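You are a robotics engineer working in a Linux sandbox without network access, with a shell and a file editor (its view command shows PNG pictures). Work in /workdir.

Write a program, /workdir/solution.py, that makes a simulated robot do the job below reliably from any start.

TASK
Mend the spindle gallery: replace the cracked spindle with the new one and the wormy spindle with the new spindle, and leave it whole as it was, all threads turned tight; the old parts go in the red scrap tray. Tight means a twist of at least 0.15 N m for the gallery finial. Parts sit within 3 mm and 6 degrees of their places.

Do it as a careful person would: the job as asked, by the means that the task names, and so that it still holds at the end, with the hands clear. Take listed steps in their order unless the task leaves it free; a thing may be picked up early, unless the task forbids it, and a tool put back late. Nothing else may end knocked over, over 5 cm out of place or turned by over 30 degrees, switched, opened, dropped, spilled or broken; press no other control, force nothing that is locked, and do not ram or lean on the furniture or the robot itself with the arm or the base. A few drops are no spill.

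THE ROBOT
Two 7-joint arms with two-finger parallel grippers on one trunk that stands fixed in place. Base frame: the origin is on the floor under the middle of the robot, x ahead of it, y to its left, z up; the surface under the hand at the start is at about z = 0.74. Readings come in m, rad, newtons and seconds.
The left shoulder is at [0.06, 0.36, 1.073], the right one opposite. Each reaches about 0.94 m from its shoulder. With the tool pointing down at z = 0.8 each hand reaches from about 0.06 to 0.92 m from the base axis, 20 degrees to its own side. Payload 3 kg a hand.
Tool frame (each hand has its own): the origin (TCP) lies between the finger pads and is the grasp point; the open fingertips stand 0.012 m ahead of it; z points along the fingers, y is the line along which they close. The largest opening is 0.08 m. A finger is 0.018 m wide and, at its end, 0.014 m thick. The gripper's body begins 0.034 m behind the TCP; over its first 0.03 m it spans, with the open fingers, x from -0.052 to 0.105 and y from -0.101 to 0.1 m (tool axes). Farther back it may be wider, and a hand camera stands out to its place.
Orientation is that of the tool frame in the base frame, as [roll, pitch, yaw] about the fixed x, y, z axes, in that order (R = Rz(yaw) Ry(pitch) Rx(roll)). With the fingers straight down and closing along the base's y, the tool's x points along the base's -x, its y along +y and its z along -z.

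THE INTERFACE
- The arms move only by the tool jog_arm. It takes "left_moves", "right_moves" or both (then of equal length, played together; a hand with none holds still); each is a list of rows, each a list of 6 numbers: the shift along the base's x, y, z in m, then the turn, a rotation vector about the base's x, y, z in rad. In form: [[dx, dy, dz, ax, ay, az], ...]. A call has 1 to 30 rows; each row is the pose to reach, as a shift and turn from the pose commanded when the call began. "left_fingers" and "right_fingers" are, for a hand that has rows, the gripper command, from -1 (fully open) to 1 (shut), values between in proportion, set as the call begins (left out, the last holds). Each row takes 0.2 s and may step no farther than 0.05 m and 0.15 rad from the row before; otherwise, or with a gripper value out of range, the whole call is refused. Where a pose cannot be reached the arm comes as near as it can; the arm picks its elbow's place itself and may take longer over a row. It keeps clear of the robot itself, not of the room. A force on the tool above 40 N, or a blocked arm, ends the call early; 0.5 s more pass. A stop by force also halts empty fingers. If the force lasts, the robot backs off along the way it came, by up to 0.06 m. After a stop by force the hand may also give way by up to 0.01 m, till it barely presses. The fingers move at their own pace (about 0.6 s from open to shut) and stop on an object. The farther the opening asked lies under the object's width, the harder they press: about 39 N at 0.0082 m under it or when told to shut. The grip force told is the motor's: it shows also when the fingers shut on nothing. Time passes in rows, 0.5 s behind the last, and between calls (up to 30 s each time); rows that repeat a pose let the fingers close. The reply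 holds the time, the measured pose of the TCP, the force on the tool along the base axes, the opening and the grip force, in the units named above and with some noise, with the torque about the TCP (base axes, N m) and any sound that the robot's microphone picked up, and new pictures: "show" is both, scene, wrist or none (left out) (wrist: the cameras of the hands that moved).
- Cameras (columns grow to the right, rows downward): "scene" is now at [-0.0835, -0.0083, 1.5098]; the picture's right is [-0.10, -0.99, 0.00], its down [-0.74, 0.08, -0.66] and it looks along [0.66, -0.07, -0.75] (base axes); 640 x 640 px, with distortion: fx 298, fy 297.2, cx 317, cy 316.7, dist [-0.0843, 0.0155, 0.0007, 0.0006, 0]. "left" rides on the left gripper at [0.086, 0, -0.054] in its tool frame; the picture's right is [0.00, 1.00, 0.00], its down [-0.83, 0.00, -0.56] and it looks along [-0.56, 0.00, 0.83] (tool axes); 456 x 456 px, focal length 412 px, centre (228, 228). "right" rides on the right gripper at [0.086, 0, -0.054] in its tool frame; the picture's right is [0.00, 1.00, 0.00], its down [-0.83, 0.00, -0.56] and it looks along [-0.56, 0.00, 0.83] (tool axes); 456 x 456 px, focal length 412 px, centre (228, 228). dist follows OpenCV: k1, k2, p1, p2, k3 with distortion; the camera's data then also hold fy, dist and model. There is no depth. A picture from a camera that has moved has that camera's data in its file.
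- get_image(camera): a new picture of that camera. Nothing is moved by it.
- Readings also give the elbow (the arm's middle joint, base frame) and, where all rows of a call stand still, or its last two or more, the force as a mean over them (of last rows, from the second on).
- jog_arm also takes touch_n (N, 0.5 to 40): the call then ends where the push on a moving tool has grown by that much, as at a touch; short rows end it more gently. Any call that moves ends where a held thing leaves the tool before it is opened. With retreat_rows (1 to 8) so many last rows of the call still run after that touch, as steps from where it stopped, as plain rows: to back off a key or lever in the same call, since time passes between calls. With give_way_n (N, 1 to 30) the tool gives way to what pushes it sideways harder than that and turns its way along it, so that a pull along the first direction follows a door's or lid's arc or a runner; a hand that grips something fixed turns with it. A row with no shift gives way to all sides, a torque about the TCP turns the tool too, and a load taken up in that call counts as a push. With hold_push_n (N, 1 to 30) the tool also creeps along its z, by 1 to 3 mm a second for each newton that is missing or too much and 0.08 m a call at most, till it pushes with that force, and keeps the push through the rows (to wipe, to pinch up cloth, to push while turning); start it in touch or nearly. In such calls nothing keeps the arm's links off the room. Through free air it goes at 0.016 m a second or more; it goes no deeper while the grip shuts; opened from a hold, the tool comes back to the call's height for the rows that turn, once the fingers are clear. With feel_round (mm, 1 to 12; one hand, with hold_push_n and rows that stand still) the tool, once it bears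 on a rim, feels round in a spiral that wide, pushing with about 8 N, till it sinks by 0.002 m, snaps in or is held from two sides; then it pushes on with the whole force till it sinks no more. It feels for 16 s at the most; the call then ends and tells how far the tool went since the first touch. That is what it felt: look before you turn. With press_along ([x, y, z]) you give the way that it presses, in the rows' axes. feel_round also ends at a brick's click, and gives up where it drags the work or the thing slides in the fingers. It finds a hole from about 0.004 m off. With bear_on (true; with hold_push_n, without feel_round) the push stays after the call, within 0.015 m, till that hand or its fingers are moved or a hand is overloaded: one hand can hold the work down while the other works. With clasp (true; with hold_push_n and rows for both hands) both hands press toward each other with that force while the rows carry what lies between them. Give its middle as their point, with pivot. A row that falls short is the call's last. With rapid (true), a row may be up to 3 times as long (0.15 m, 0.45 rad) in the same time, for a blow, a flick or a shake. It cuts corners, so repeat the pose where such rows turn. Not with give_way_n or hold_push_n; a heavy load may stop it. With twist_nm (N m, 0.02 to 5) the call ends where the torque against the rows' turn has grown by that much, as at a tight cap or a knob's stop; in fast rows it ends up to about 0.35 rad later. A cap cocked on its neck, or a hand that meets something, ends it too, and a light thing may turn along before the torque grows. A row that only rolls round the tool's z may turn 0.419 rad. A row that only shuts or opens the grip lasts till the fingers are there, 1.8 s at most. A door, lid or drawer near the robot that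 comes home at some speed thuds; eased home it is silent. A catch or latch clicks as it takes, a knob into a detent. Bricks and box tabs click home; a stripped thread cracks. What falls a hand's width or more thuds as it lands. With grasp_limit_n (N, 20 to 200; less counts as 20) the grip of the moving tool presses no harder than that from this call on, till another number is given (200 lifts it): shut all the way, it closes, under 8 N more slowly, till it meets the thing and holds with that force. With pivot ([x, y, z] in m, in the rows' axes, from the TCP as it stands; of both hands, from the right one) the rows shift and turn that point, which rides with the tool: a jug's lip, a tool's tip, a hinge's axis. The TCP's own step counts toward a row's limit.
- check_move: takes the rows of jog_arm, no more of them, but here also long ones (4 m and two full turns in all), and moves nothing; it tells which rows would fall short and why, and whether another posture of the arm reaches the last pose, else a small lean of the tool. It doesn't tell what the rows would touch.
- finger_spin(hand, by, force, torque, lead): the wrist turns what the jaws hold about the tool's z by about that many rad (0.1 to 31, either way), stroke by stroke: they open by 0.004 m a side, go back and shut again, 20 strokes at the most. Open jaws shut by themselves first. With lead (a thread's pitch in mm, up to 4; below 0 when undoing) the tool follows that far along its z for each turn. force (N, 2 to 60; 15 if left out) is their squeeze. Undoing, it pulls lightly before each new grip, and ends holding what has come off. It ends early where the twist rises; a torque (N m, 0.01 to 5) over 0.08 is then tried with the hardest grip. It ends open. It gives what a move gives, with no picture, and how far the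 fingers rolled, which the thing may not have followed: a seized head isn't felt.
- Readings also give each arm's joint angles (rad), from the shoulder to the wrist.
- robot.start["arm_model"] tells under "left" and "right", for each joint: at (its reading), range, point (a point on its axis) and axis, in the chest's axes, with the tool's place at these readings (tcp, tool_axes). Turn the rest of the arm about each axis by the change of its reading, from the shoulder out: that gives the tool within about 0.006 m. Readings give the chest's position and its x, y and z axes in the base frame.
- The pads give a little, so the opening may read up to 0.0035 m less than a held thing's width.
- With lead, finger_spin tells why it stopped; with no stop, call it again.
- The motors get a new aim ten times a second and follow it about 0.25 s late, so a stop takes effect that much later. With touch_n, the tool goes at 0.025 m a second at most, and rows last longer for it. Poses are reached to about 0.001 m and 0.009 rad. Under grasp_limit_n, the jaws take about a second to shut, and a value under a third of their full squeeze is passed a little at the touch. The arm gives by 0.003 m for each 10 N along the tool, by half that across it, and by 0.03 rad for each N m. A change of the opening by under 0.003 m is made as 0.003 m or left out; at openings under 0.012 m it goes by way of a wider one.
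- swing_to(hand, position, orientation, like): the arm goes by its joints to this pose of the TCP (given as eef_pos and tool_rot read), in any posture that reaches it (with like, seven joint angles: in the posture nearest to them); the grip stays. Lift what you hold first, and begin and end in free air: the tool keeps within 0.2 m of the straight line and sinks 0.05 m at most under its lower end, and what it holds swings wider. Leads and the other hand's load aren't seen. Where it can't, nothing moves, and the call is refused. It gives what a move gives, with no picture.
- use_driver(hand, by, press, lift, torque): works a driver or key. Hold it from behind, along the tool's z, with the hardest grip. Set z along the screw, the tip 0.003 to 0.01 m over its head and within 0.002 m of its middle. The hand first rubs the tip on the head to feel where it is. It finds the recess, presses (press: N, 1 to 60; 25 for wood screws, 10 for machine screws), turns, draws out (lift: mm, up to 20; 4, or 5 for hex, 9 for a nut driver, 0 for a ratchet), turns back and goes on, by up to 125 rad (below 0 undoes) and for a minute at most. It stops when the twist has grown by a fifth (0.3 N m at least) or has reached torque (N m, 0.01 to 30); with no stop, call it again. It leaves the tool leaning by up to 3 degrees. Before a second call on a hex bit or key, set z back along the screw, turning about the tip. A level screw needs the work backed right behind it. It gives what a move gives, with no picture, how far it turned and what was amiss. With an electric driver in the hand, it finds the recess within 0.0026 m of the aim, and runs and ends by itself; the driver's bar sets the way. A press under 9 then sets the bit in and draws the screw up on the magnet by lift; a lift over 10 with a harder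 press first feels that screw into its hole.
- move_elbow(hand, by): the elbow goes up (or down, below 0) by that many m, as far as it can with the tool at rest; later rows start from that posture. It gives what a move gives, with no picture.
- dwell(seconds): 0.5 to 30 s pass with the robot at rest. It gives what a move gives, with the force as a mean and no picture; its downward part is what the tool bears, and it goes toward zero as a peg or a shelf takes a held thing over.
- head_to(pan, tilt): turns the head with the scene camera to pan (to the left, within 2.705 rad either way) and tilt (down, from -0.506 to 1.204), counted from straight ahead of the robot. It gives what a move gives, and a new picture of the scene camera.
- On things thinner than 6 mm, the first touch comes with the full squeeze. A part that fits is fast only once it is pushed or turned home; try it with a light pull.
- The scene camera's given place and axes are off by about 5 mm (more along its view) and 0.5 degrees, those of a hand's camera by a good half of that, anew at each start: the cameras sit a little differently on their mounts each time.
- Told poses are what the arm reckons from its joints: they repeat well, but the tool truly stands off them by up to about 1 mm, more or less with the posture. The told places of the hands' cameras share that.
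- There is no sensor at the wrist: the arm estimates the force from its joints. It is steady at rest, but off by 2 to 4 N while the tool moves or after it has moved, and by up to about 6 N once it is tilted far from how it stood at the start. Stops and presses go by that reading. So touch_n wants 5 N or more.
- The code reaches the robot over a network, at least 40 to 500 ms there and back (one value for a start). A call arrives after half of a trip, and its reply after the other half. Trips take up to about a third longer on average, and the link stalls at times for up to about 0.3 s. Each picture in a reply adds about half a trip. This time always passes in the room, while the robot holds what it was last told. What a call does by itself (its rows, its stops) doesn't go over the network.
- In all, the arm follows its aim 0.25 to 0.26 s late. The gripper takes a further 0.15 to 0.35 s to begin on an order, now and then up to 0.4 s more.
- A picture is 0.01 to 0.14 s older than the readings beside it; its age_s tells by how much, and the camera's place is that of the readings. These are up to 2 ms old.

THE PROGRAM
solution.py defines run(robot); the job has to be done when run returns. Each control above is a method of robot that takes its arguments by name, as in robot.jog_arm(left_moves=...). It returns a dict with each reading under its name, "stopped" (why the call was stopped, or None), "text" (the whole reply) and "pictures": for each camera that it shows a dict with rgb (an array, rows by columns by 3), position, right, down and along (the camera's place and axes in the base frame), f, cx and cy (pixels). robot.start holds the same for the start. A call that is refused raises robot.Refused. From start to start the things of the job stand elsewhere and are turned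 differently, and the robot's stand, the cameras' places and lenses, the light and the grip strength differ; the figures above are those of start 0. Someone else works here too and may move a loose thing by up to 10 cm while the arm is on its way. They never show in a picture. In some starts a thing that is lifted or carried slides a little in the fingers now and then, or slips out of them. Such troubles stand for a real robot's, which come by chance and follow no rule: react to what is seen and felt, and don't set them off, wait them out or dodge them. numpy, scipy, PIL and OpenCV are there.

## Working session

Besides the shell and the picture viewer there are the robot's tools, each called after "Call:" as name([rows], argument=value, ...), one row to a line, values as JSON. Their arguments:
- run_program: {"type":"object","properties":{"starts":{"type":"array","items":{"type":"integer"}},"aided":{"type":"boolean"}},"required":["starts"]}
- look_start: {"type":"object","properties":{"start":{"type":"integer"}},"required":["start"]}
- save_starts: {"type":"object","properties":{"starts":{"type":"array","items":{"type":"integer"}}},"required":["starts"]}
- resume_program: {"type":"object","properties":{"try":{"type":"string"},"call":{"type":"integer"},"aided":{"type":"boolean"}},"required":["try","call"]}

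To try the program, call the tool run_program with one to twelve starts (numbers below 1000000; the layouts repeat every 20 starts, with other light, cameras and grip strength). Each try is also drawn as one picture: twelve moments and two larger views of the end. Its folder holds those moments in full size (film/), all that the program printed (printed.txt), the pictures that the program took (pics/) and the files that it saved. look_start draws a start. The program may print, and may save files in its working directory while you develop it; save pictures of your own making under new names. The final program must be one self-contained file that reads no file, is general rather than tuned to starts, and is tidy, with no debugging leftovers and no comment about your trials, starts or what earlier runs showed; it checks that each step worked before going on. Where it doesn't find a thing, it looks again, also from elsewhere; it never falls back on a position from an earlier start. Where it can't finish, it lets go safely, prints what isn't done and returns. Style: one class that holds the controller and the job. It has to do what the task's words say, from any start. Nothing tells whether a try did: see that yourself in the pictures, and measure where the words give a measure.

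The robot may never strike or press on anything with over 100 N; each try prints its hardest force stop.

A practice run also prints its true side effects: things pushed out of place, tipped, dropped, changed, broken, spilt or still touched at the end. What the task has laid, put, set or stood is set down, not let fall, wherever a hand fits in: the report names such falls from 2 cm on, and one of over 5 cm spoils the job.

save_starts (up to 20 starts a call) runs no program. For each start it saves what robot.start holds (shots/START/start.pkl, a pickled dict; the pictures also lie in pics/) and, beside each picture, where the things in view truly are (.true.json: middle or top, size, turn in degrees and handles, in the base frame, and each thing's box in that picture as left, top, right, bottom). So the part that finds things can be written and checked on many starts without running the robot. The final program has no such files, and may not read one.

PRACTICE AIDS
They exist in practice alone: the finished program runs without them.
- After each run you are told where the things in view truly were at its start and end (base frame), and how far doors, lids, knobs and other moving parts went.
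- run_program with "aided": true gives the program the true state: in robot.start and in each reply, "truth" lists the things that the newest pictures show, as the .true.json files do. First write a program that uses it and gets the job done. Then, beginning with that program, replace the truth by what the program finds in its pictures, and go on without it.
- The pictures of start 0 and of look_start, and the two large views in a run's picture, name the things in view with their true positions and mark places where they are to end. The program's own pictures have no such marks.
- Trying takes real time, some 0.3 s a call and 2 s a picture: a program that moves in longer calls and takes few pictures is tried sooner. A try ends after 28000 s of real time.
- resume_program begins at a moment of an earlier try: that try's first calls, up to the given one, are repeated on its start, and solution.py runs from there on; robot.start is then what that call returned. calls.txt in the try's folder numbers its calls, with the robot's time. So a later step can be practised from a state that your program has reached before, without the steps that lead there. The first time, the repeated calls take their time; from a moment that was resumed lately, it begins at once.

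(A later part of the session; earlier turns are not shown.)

Call:
run_program(starts=[220,221,222,223,224,225,226,227,228,229])

```text
start 220: the program ran to its end; ended at 1104 s after 365 calls; force stops 1, the hardest at 40 N; side effects: none; picture: runs/058_start220/film.png
truly, at the start (base frame, m): spindle middle [0.515, 0.185, 0.808], turned -90.0 degrees; spindle middle [0.67, 0.047, 0.818], turned -90.0 degrees; spindle middle [0.515, 0.125, 0.808], turned -90.0 degrees; spindle middle [0.67, -0.107, 0.818], turned -90.0 degrees; top rail middle [0.67, -0.005, 0.869], turned -90.0 degrees; gallery finial middle [0.67, -0.005, 0.891], turned -90.0 degrees; cracked spindle middle [0.67, 0.097, 0.818], turned -90.0 degrees; wormy spindle middle [0.67, -0.057, 0.818], turned -90.0 degrees; scrap tray top [0.497, -0.109, 0.744], turned -90.0 degrees; red tape gun middle [0.614, 0.434, 0.769], turned 10.0 degrees; red scrap tray middle [0.497, -0.109, 0.757], turned -90.0 degrees; gallery base middle [0.67, -0.005, 0.817], turned -90.0 degrees; spindle gallery leaflet middle [0.837, -0.047, 0.873], turned -93.0 degrees
truly, at the end (base frame, m): spindle middle [0.67, -0.056, 0.818], turned -92.0 degrees; spindle middle [0.67, 0.048, 0.818], turned -91.0 degrees; spindle middle [0.671, 0.098, 0.818], turned -91.0 degrees; spindle middle [0.67, -0.106, 0.818], turned -92.0 degrees; top rail middle [0.67, -0.004, 0.869], turned -90.0 degrees; gallery finial middle [0.67, -0.004, 0.891], turned 120.0 degrees; cracked spindle middle [0.501, -0.094, 0.754], turned -150.0 degrees; wormy spindle middle [0.473, -0.114, 0.754], turned -165.0 degrees; scrap tray top [0.497, -0.109, 0.744], turned -90.0 degrees; red tape gun middle [0.614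, 0.434, 0.769], turned 10.0 degrees; brown carton right bottom flap middle [0.493, 0.655, 0.745], turned to -0.0 degrees (shut 90.0, open 0.0)
truly, parts that move: brown carton right bottom flap turns from 90 (shut) to 0 (open) degrees: -0 at the start, -0 to -0 on the way, -0 at the end; brown carton back bottom flap turns from 90 (shut) to 0 (open) degrees: 0 at the start, 0 to 0 on the way, 0 at the end
Setback: the right hand did not get through (stopped in row 1 (right hand): the force on the tool passed its limit at 40 N (the readings are from after the stop); the commanded pose is now the measured one).
The gallery is mended.

start 221: the program ran to its end; ended at 949 s after 367 calls; force stops 0; side effects: none; picture: runs/058_start221/film.png
truly, at the start (base frame, m): spindle middle [0.515, 0.135, 0.808], turned -90.0 degrees; spindle middle [0.67, -0.003, 0.818], turned -90.0 degrees; spindle middle [0.515, 0.075, 0.808], turned -90.0 degrees; spindle middle [0.67, -0.157, 0.818], turned -90.0 degrees; top rail middle [0.67, -0.055, 0.869], turned -90.0 degrees; gallery finial middle [0.67, -0.055, 0.891], turned -90.0 degrees; cracked spindle middle [0.67, 0.047, 0.818], turned -90.0 degrees; wormy spindle middle [0.67, -0.107, 0.818], turned -90.0 degrees; scrap tray top [0.512, -0.159, 0.744], turned -85.0 degrees; red tape gun middle [0.614, 0.384, 0.769], turned 10.0 degrees; red scrap tray middle [0.512, -0.159, 0.757], turned -85.0 degrees; gallery base middle [0.67, -0.055, 0.817], turned -90.0 degrees; spindle gallery leaflet middle [0.867, -0.08, 0.873], turned -102.0 degrees
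truly, at the end (base frame, m): spindle middle [0.669, -0.107, 0.818], turned -107.0 degrees; spindle middle [0.67, -0.002, 0.818], turned -83.0 degrees; spindle middle [0.671, 0.048, 0.818], turned -100.0 degrees; spindle middle [0.669, -0.156, 0.818], turned -78.0 degrees; top rail middle [0.669, -0.055, 0.869], turned -90.0 degrees; gallery finial middle [0.67, -0.054, 0.891], turned 137.0 degrees; cracked spindle middle [0.504, -0.136, 0.754], turned -26.0 degrees; wormy spindle middle [0.525, -0.181, 0.754], turned 155.0 degrees; scrap tray top [0.512, -0.159, 0.744], turned -85.0 degrees; red tape gun middle [0.614, 0.384, 0.769], turned 10.0 degrees; brown carton right bottom flap middle [0.493, 0.605, 0.745], turned to -0.0 degrees (shut 90.0, open 0.0); brown carton back bottom flap middle [0.489, 0.635, 0.751], turned to 0.0 degrees (shut 90.0, open 0.0); red scrap tray middle [0.512, -0.159, 0.757], turned -85.0 degrees; brown carton back wall middle [0.58, 0.635, 0.751], turned to 178.0 degrees (shut 90.0, open 0.0)
truly, parts that move: brown carton right bottom flap turns from 90 (shut) to 0 (open) degrees: -0 at the start, -0 to -0 on the way, -0 at the end; brown carton back bottom flap turns from 90 (shut) to 0 (open) degrees: 0 at the start, 0 to 0 on the way, 0 at the end; brown carton back wall turns from 90 (shut) to 0 (open) degrees: 178 at the start, 178 to 178 on the way, 178 at the end
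The gallery is mended.

start 222: the program ran to its end; ended at 1127 s after 390 calls; force stops 0; side effects: none; picture: runs/058_start222/film.png
truly, at the start (base frame, m): spindle middle [0.565, 0.085, 0.808], turned -90.0 degrees; spindle middle [0.72, -0.053, 0.818], turned -90.0 degrees; spindle middle [0.565, 0.025, 0.808], turned -90.0 degrees; spindle middle [0.72, -0.207, 0.818], turned -90.0 degrees; top rail middle [0.72, -0.105, 0.869], turned -90.0 degrees; gallery finial middle [0.72, -0.105, 0.891], turned -90.0 degrees; cracked spindle middle [0.72, -0.003, 0.818], turned -90.0 degrees; wormy spindle middle [0.72, -0.157, 0.818], turned -90.0 degrees; scrap tray top [0.558, -0.151, 0.744], turned 167.0 degrees; red scrap tray middle [0.558, -0.151, 0.757], turned 167.0 degrees; red tape gun middle [0.664, 0.334, 0.769], turned 10.0 degrees; gallery base middle [0.72, -0.105, 0.817], turned -90.0 degrees
truly, at the end (base frame, m): spindle middle [0.72, -0.156, 0.818], turned -92.0 degrees; spindle middle [0.72, -0.052, 0.818], turned -89.0 degrees; spindle middle [0.72, -0.002, 0.818], turned -90.0 degrees; spindle middle [0.72, -0.206, 0.818], turned -92.0 degrees; top rail middle [0.72, -0.105, 0.869], turned -90.0 degrees; gallery finial middle [0.72, -0.104, 0.891], turned -60.0 degrees; cracked spindle middle [0.527, -0.146, 0.754], turned 120.0 degrees; wormy spindle middle [0.57, -0.163, 0.754], turned 122.0 degrees; scrap tray top [0.558, -0.151, 0.744], turned 167.0 degrees; brown carton right bottom flap middle [0.542, 0.555, 0.745], turned to -0.0 degrees (shut 90.0, open 0.0); brown carton back bottom flap middle [0.538, 0.585, 0.751], turned to 0.0 degrees (shut 90.0, open 0.0); red tape gun middle [0.664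, 0.334, 0.769], turned 10.0 degrees; brown carton back wall middle [0.63, 0.585, 0.751], turned to 178.0 degrees (shut 90.0, open 0.0)
truly, parts that move: brown carton right bottom flap turns from 90 (shut) to 0 (open) degrees: -0 at the start, -0 to -0 on the way, -0 at the end; brown carton back bottom flap turns from 90 (shut) to 0 (open) degrees: 0 at the start, 0 to 0 on the way, 0 at the end; brown carton back wall turns from 90 (shut) to 0 (open) degrees: 178 at the start, 178 to 178 on the way, 178 at the end
Setback: the top rail slipped out of the right hand.
The gallery is mended.

start 223: the program ran to its end; ended at 963 s after 370 calls; force stops 0; side effects: none; picture: runs/058_start223/film.png
truly, at the start (base frame, m): spindle middle [0.515, 0.135, 0.808], turned -90.0 degrees; spindle middle [0.67, -0.003, 0.818], turned -90.0 degrees; spindle middle [0.515, 0.075, 0.808], turned -90.0 degrees; spindle middle [0.67, -0.157, 0.818], turned -90.0 degrees; top rail middle [0.67, -0.055, 0.869], turned -90.0 degrees; gallery finial middle [0.67, -0.055, 0.891], turned -90.0 degrees; cracked spindle middle [0.67, 0.047, 0.818], turned -90.0 degrees; wormy spindle middle [0.67, -0.107, 0.818], turned -90.0 degrees; scrap tray top [0.494, -0.081, 0.744], turned -78.0 degrees; gallery base middle [0.67, -0.055, 0.817], turned -90.0 degrees; red scrap tray middle [0.494, -0.081, 0.757], turned -78.0 degrees; spindle gallery leaflet middle [0.863, -0.002, 0.873], turned -97.0 degrees; red tape gun middle [0.614, 0.384, 0.769], turned 10.0 degrees
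truly, at the end (base frame, m): spindle middle [0.67, -0.108, 0.818], turned -90.0 degrees; spindle middle [0.67, -0.003, 0.818], turned -90.0 degrees; spindle middle [0.671, 0.047, 0.818], turned -90.0 degrees; spindle middle [0.67, -0.157, 0.818], turned -90.0 degrees; top rail middle [0.67, -0.056, 0.869], turned -90.0 degrees; gallery finial middle [0.67, -0.055, 0.891], turned 161.0 degrees; cracked spindle middle [0.484, -0.092, 0.754], turned -154.0 degrees; wormy spindle middle [0.521, -0.081, 0.754], turned -168.0 degrees; scrap tray top [0.494, -0.081, 0.744], turned -78.0 degrees; red tape gun middle [0.614, 0.384, 0.769], turned 10.0 degrees; brown carton back bottom flap middle [0.489, 0.635, 0.751], turned to 0.0 degrees (shut 90.0, open 0.0); brown carton back wall middle [0.58, 0.635, 0.751], turned to 178.0 degrees (shut 90.0, open 0.0)
truly, parts that move: brown carton right bottom flap turns from 90 (shut) to 0 (open) degrees: -0 at the start, -0 to -0 on the way, -0 at the end; brown carton back bottom flap turns from 90 (shut) to 0 (open) degrees: 0 at the start, 0 to 0 on the way, 0 at the end; brown carton back wall turns from 90 (shut) to 0 (open) degrees: 178 at the start, 178 to 178 on the way, 178 at the end
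The gallery is mended.

start 224: the program ran to its end; ended at 942 s after 364 calls; force stops 1, the hardest at 40 N; side effects: none; picture: runs/058_start224/film.png
truly, at the start (base frame, m): spindle middle [0.465, 0.235, 0.808], turned -90.0 degrees; spindle middle [0.62, 0.097, 0.818], turned -90.0 degrees; spindle middle [0.465, 0.175, 0.808], turned -90.0 degrees; spindle middle [0.62, -0.057, 0.818], turned -90.0 degrees; top rail middle [0.62, 0.045, 0.869], turned -90.0 degrees; gallery finial middle [0.62, 0.045, 0.891], turned -90.0 degrees; cracked spindle middle [0.62, 0.147, 0.818], turned -90.0 degrees; wormy spindle middle [0.62, -0.007, 0.818], turned -90.0 degrees; scrap tray top [0.47, -0.081, 0.744], turned -86.0 degrees; red tape gun middle [0.564, 0.484, 0.769], turned 10.0 degrees; red scrap tray middle [0.47, -0.081, 0.757], turned -86.0 degrees; gallery base middle [0.62, 0.045, 0.817], turned -90.0 degrees; spindle gallery leaflet middle [0.886, 0.025, 0.873], turned -79.0 degrees
truly, at the end (base frame, m): spindle middle [0.62, -0.006, 0.818], turned -86.0 degrees; spindle middle [0.621, 0.097, 0.818], turned -75.0 degrees; spindle middle [0.62, 0.147, 0.818], turned -97.0 degrees; spindle middle [0.619, -0.056, 0.818], turned -105.0 degrees; top rail middle [0.62, 0.046, 0.869], turned -90.0 degrees; gallery finial middle [0.62, 0.045, 0.891], turned 147.0 degrees; cracked spindle middle [0.453, -0.089, 0.754], turned -161.0 degrees; wormy spindle middle [0.499, -0.083, 0.754], turned -175.0 degrees; scrap tray top [0.47, -0.081, 0.744], turned -86.0 degrees; red tape gun middle [0.564, 0.484, 0.769], turned 10.0 degrees
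The gallery is mended.

start 225: the program ran to its end; ended at 955 s after 363 calls; force stops 0; side effects: none; picture: runs/058_start225/film.png
truly, at the start (base frame, m): spindle middle [0.615, 0.135, 0.808], turned -90.0 degrees; spindle middle [0.77, -0.003, 0.818], turned -90.0 degrees; spindle middle [0.615, 0.075, 0.808], turned -90.0 degrees; spindle middle [0.77, -0.157, 0.818], turned -90.0 degrees; top rail middle [0.77, -0.055, 0.869], turned -90.0 degrees; gallery finial middle [0.77, -0.055, 0.891], turned -90.0 degrees; cracked spindle middle [0.77, 0.047, 0.818], turned -90.0 degrees; wormy spindle middle [0.77, -0.107, 0.818], turned -90.0 degrees; scrap tray top [0.629, -0.161, 0.744], turned 94.0 degrees; red scrap tray middle [0.629, -0.161, 0.757], turned 94.0 degrees; gallery base middle [0.77, -0.055, 0.817], turned -90.0 degrees; red tape gun middle [0.714, 0.384, 0.769], turned 10.0 degrees
truly, at the end (base frame, m): spindle middle [0.771, -0.108, 0.818], turned -89.0 degrees; spindle middle [0.771, -0.003, 0.818], turned -79.0 degrees; spindle middle [0.771, 0.047, 0.818], turned -81.0 degrees; spindle middle [0.771, -0.158, 0.818], turned -86.0 degrees; top rail middle [0.771, -0.055, 0.869], turned -90.0 degrees; gallery finial middle [0.77, -0.056, 0.891], turned -32.0 degrees; cracked spindle middle [0.627, -0.147, 0.754], turned 139.0 degrees; wormy spindle middle [0.629, -0.182, 0.754], turned 124.0 degrees; scrap tray top [0.629, -0.161, 0.744], turned 94.0 degrees; brown carton right bottom flap middle [0.593, 0.605, 0.745], turned to -0.0 degrees (shut 90.0, open 0.0); brown carton back bottom flap middle [0.589, 0.635, 0.751], turned to 0.0 degrees (shut 90.0, open 0.0)
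truly, parts that move: brown carton right bottom flap turns from 90 (shut) to 0 (open) degrees: -0 at the start, -0 to -0 on the way, -0 at the end; brown carton back bottom flap turns from 90 (shut) to 0 (open) degrees: 0 at the start, 0 to 0 on the way, 0 at the end
The gallery is mended.

start 226: the program ran to its end; ended at 984 s after 353 calls; force stops 0; side effects: none; picture: runs/058_start226/film.png
truly, at the start (base frame, m): spindle middle [0.515, 0.185, 0.808], turned -90.0 degrees; spindle middle [0.67, 0.047, 0.818], turned -90.0 degrees; spindle middle [0.515, 0.125, 0.808], turned -90.0 degrees; spindle middle [0.67, -0.107, 0.818], turned -90.0 degrees; top rail middle [0.67, -0.005, 0.869], turned -90.0 degrees; gallery finial middle [0.67, -0.005, 0.891], turned -90.0 degrees; cracked spindle middle [0.67, 0.097, 0.818], turned -90.0 degrees; wormy spindle middle [0.67, -0.057, 0.818], turned -90.0 degrees; scrap tray top [0.512, -0.167, 0.744], turned -85.0 degrees; red scrap tray middle [0.512, -0.167, 0.757], turned -85.0 degrees; red tape gun middle [0.614, 0.434, 0.769], turned 10.0 degrees; gallery base middle [0.67, -0.005, 0.817], turned -90.0 degrees; spindle gallery leaflet middle [0.85, 0.028, 0.873], turned -89.0 degrees
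truly, at the end (base frame, m): spindle middle [0.67, -0.056, 0.818], turned -87.0 degrees; spindle middle [0.669, 0.048, 0.818], turned -85.0 degrees; spindle middle [0.669, 0.098, 0.818], turned -85.0 degrees; spindle middle [0.67, -0.107, 0.818], turned -89.0 degrees; top rail middle [0.669, -0.005, 0.869], turned -90.0 degrees; gallery finial middle [0.67, -0.005, 0.891], turned 143.0 degrees; cracked spindle middle [0.499, -0.143, 0.754], turned -25.0 degrees; wormy spindle middle [0.512, -0.165, 0.754], turned -25.0 degrees; scrap tray top [0.512, -0.167, 0.744], turned -85.0 degrees; red tape gun middle [0.614, 0.434, 0.769], turned 10.0 degrees; red scrap tray middle [0.512, -0.167, 0.757], turned -85.0 degrees; brown carton right bottom flap middle [0.492, 0.655, 0.745], turned to -0.0 degrees (shut 90.0, open 0.0); brown carton back bottom flap middle [0.488, 0.685, 0.751], turned to 0.0 degrees (shut 90.0, open 0.0)
truly, parts that move: brown carton right bottom flap turns from 90 (shut) to 0 (open) degrees: -0 at the start, -0 to -0 on the way, -0 at the end; brown carton back bottom flap turns from 90 (shut) to 0 (open) degrees: 0 at the start, 0 to 0 on the way, 0 at the end
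The gallery is mended.

start 227: the program ran to its end; ended at 906 s after 357 calls; force stops 0; side effects: none; picture: runs/058_start227/film.png
truly, at the start (base frame, m): spindle middle [0.515, 0.135, 0.808], turned -90.0 degrees; spindle middle [0.67, -0.003, 0.818], turned -90.0 degrees; spindle middle [0.515, 0.075, 0.808], turned -90.0 degrees; spindle middle [0.67, -0.157, 0.818], turned -90.0 degrees; top rail middle [0.67, -0.055, 0.869], turned -90.0 degrees; gallery finial middle [0.67, -0.055, 0.891], turned -90.0 degrees; cracked spindle middle [0.67, 0.047, 0.818], turned -90.0 degrees; wormy spindle middle [0.67, -0.107, 0.818], turned -90.0 degrees; scrap tray top [0.506, -0.134, 0.744], turned -103.0 degrees; red scrap tray middle [0.506, -0.134, 0.757], turned -103.0 degrees; gallery base middle [0.67, -0.055, 0.817], turned -90.0 degrees; red tape gun middle [0.614, 0.384, 0.769], turned 10.0 degrees; spindle gallery leaflet middle [0.911, -0.044, 0.873], turned -71.0 degrees
truly, at the end (base frame, m): spindle middle [0.669, -0.107, 0.818], turned -78.0 degrees; spindle middle [0.669, -0.003, 0.818], turned -86.0 degrees; spindle middle [0.67, 0.047, 0.818], turned -88.0 degrees; spindle middle [0.669, -0.157, 0.818], turned -89.0 degrees; top rail middle [0.669, -0.056, 0.869], turned -90.0 degrees; gallery finial middle [0.669, -0.056, 0.891], turned -57.0 degrees; cracked spindle middle [0.491, -0.137, 0.754], turned -178.0 degrees; wormy spindle middle [0.532, -0.141, 0.754], turned 168.0 degrees; scrap tray top [0.506, -0.134, 0.744], turned -103.0 degrees; red tape gun middle [0.614, 0.384, 0.769], turned 10.0 degrees; brown carton right bottom flap middle [0.492, 0.605, 0.745], turned to -0.0 degrees (shut 90.0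, open 0.0); brown carton back bottom flap middle [0.488, 0.635, 0.751], turned to 0.0 degrees (shut 90.0, open 0.0); brown carton back wall middle [0.58, 0.635, 0.751], turned to 178.0 degrees (shut 90.0, open 0.0)
truly, parts that move: brown carton right bottom flap turns from 90 (shut) to 0 (open) degrees: -0 at the start, -0 to -0 on the way, -0 at the end; brown carton back bottom flap turns from 90 (shut) to 0 (open) degrees: 0 at the start, 0 to 0 on the way, 0 at the end; brown carton right wall turns from 90 (shut) to 0 (open) degrees: 2 at the start, 2 to 2 on the way, 2 at the end; brown carton back wall turns from 90 (shut) to 0 (open) degrees: 178 at the start, 178 to 178 on the way, 178 at the end
The gallery is mended.

start 228: the program ran to its end; ended at 998 s after 363 calls; force stops 0; side effects: none; picture: runs/058_start228/film.png
truly, at the start (base frame, m): spindle middle [0.465, 0.135, 0.808], turned -90.0 degrees; spindle middle [0.62, -0.003, 0.818], turned -90.0 degrees; spindle middle [0.465, 0.075, 0.808], turned -90.0 degrees; spindle middle [0.62, -0.157, 0.818], turned -90.0 degrees; top rail middle [0.62, -0.055, 0.869], turned -90.0 degrees; gallery finial middle [0.62, -0.055, 0.891], turned -90.0 degrees; cracked spindle middle [0.62, 0.047, 0.818], turned -90.0 degrees; wormy spindle middle [0.62, -0.107, 0.818], turned -90.0 degrees; scrap tray top [0.451, -0.178, 0.744], turned -84.0 degrees; red scrap tray middle [0.451, -0.178, 0.757], turned -84.0 degrees; gallery base middle [0.62, -0.055, 0.817], turned -90.0 degrees; red tape gun middle [0.564, 0.384, 0.769], turned 10.0 degrees
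truly, at the end (base frame, m): spindle middle [0.62, -0.107, 0.818], turned -85.0 degrees; spindle middle [0.62, -0.003, 0.818], turned -87.0 degrees; spindle middle [0.62, 0.046, 0.818], turned -86.0 degrees; spindle middle [0.621, -0.157, 0.818], turned -83.0 degrees; top rail middle [0.621, -0.055, 0.869], turned -90.0 degrees; gallery finial middle [0.621, -0.056, 0.891], turned 27.0 degrees; cracked spindle middle [0.452, -0.164, 0.754], turned 157.0 degrees; wormy spindle middle [0.466, -0.197, 0.754], turned 157.0 degrees; scrap tray top [0.451, -0.178, 0.744], turned -84.0 degrees; red tape gun middle [0.564, 0.384, 0.769], turned 10.0 degrees; brown carton right bottom flap middle [0.442, 0.605, 0.745], turned to -0.0 degrees (shut 90.0, open 0.0); brown carton back bottom flap middle [0.438, 0.635, 0.751], turned to 0.0 degrees (shut 90.0, open 0.0); red scrap tray middle [0.451, -0.178, 0.757], turned -84.0 degrees; brown carton back wall middle [0.53, 0.635, 0.751], turned to 178.0 degrees (shut 90.0, open 0.0)
truly, parts that move: brown carton right bottom flap turns from 90 (shut) to 0 (open) degrees: -0 at the start, -0 to -0 on the way, -0 at the end; brown carton back bottom flap turns from 90 (shut) to 0 (open) degrees: 0 at the start, 0 to 0 on the way, 0 at the end; brown carton back wall turns from 90 (shut) to 0 (open) degrees: 178 at the start, 178 to 178 on the way, 178 at the end
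The gallery is mended.

start 229: the program ran to its end; ended at 950 s after 366 calls; force stops 0; side effects: none; picture: runs/058_start229/film.png
truly, at the start (base frame, m): spindle middle [0.565, 0.135, 0.808], turned -90.0 degrees; spindle middle [0.72, -0.003, 0.818], turned -90.0 degrees; spindle middle [0.565, 0.075, 0.808], turned -90.0 degrees; spindle middle [0.72, -0.157, 0.818], turned -90.0 degrees; top rail middle [0.72, -0.055, 0.869], turned -90.0 degrees; gallery finial middle [0.72, -0.055, 0.891], turned -90.0 degrees; cracked spindle middle [0.72, 0.047, 0.818], turned -90.0 degrees; wormy spindle middle [0.72, -0.107, 0.818], turned -90.0 degrees; scrap tray top [0.579, -0.224, 0.744], turned -79.0 degrees; red scrap tray middle [0.579, -0.224, 0.757], turned -79.0 degrees; red tape gun middle [0.664, 0.384, 0.769], turned 10.0 degrees; gallery base middle [0.72, -0.055, 0.817], turned -90.0 degrees
truly, at the end (base frame, m): spindle middle [0.72, -0.106, 0.818], turned -92.0 degrees; spindle middle [0.719, -0.002, 0.818], turned -94.0 degrees; spindle middle [0.719, 0.049, 0.818], turned -91.0 degrees; spindle middle [0.719, -0.155, 0.818], turned -92.0 degrees; top rail middle [0.72, -0.054, 0.869], turned -90.0 degrees; gallery finial middle [0.719, -0.054, 0.891], turned 145.0 degrees; cracked spindle middle [0.58, -0.242, 0.754], turned 57.0 degrees; wormy spindle middle [0.573, -0.203, 0.754], turned 56.0 degrees; scrap tray top [0.579, -0.224, 0.744], turned -79.0 degrees; brown carton right bottom flap middle [0.542, 0.605, 0.745], turned to -0.0 degrees (shut 90.0, open 0.0); red tape gun middle [0.664, 0.384, 0.769], turned 10.0 degrees; red scrap tray middle [0.579, -0.224, 0.757], turned -79.0 degrees; brown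 carton back bottom flap middle [0.538, 0.635, 0.751], turned to 0.0 degrees (shut 90.0, open 0.0)
truly, parts that move: brown carton right bottom flap turns from 90 (shut) to 0 (open) degrees: -0 at the start, -0 to -0 on the way, -0 at the end; brown carton back bottom flap turns from 90 (shut) to 0 (open) degrees: 0 at the start, 0 to 0 on the way, 0 at the end
The gallery is mended.
```

```bash
cd /workdir; for s in 220 224; do echo "== $s"; grep -v "^[0-9]* [0-9.]* s [a-z_]*$" runs/058_start$s/calls.txt | head; cat runs/058_start$s/printed.txt; grep "finger_spin\|swing_to\|move_elbow" runs/058_start$s/calls.txt | tr '\n' ';'; echo; grep get_image runs/058_start$s/calls.txt | cut -d' ' -f1 | tr '\n' ' '; echo; ls runs/058_start$s/pics | grep png | sed 's/.png//' | tr '\n' ' '; echo; done; cmp solution.py runs/058_start220/solution.py && echo identical
```

```text
== 220
Setback: the right hand did not get through (stopped in row 1 (right hand): the force on the tool passed its limit at 40 N (the readings are from after the stop); the commanded pose is now the measured one).
The gallery is mended.
2 3.9 s swing_to;4 7.8 s swing_to;62 121.0 s swing_to;73 140.3 s swing_to;101 250.2 s finger_spin;108 317.8 s finger_spin;111 403.1 s finger_spin;115 473.1 s finger_spin;133 506.5 s swing_to;151 538.1 s move_elbow;152 539.1 s move_elbow;223 650.2 s swing_to;312 813.7 s swing_to;334 917.0 s finger_spin;341 985.8 s finger_spin;346 1073.7 s finger_spin;
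6 8 10 12 15 19 30 34 37 40 42 44 46 48 50 60 65 67 69 71 77 81 85 89 94 102 109 112 116 121 136 154 156 162 174 180 185 188 194 202 208 219 221 228 235 241 246 249 255 267 269 281 283 288 290 301 303 305 307 310 318 333 335 342 347 359 363 
000_left 000_right 000_scene 006_scene 007_scene 010_left 012_left 015_left 018_left 023_left 037_left 042_left 046_left 050_right 053_right 055_right 058_right 060_right 063_right 076_right 083_right 085_right 087_right 090_right 097_right 102_right 106_right 111_right 117_right 127_right 135_right 139_right 144_right 149_right 165_right 184_left 186_left 193_left 205_left 211_left 217_left 220_left 226_left 235_left 241_left 252_left 254_left 262_left 269_left 275_left 281_left 284_left 290_left 303_left 305_left 317_left 319_left 325_right 327_right 338_right 340_right 342_right 344_right 348_right 356_right 372_right 375_right 383_right 389_right 401_right 405_right 
== 224
The gallery is mended.
2 3.3 s swing_to;4 7.3 s swing_to;62 109.0 s swing_to;73 127.5 s swing_to;101 231.1 s finger_spin;108 309.3 s finger_spin;111 355.1 s finger_spin;125 381.7 s swing_to;141 409.7 s move_elbow;142 410.7 s move_elbow;172 462.7 s swing_to;223 533.7 s swing_to;312 682.5 s swing_to;335 781.9 s finger_spin;338 844.8 s finger_spin;344 914.2 s finger_spin;
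6 8 10 12 15 19 30 34 37 40 42 44 46 48 50 60 65 67 69 71 77 81 85 89 94 102 109 114 128 144 146 152 159 165 170 174 180 192 198 202 208 219 221 228 238 244 249 252 258 270 273 281 283 288 290 301 303 305 307 310 318 334 336 339 345 358 362 
000_left 000_right 000_scene 006_scene 007_scene 010_left 012_left 015_left 018_left 023_left 037_left 042_left 046_left 050_right 052_right 055_right 057_right 060_right 062_right 076_right 082_right 085_right 087_right 089_right 097_right 101_right 106_right 110_right 116_right 126_right 134_right 140_right 155_right 172_left 175_left 181_left 188_left 195_left 200_left 205_left 211_left 223_left 230_left 234_left 240_left 252_left 254_left 261_left 272_left 278_left 283_left 287_left 293_left 305_left 308_left 317_left 319_left 324_right 326_right 338_right 340_right 342_right 344_right 348_right 356_right 373_right 376_right 380_right 387_right 400_right 404_right 
identical
```

View /workdir/runs/058_start220/film.png

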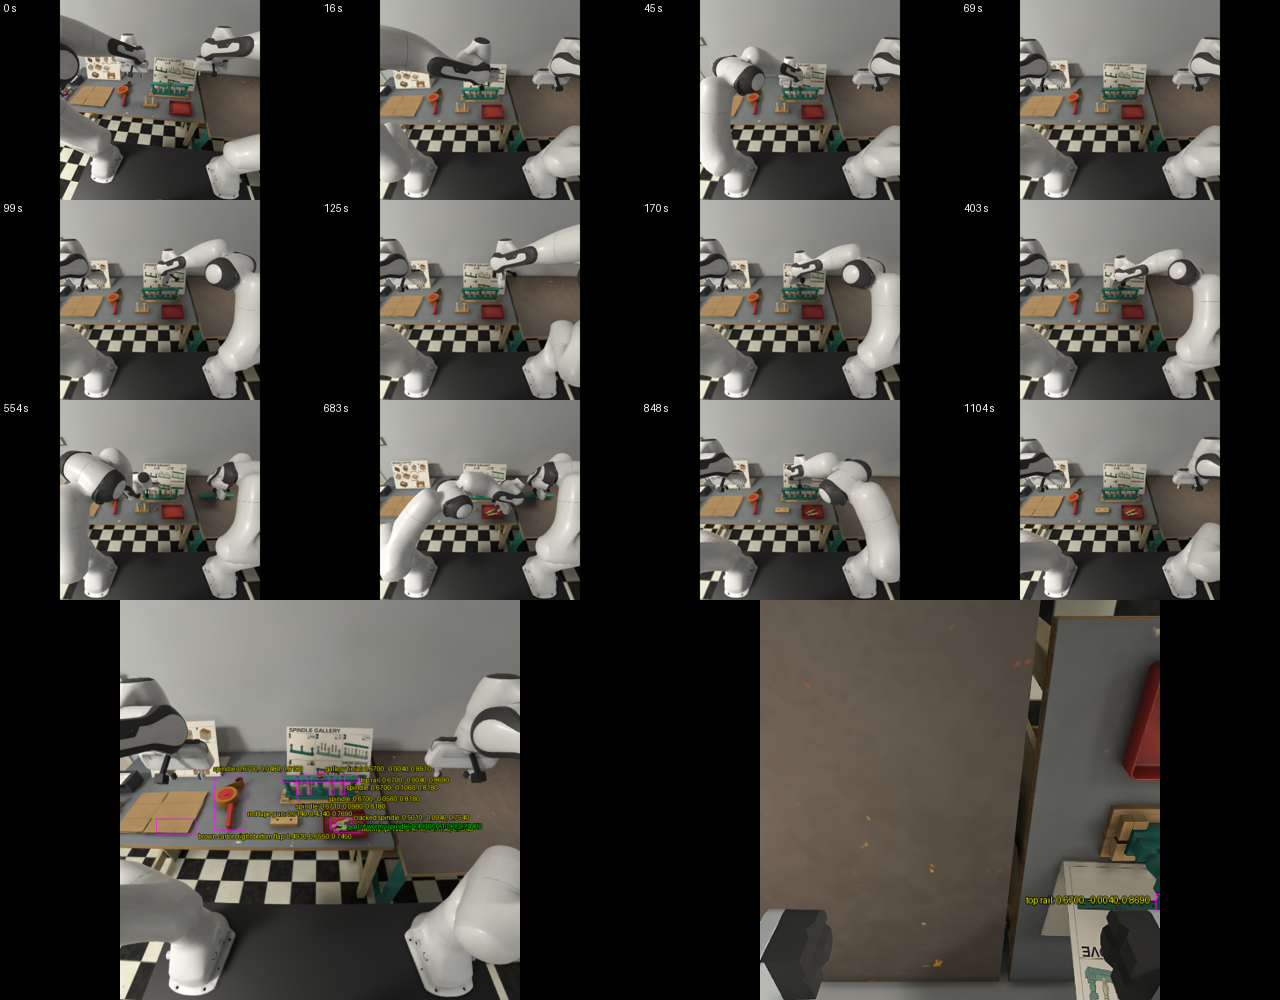

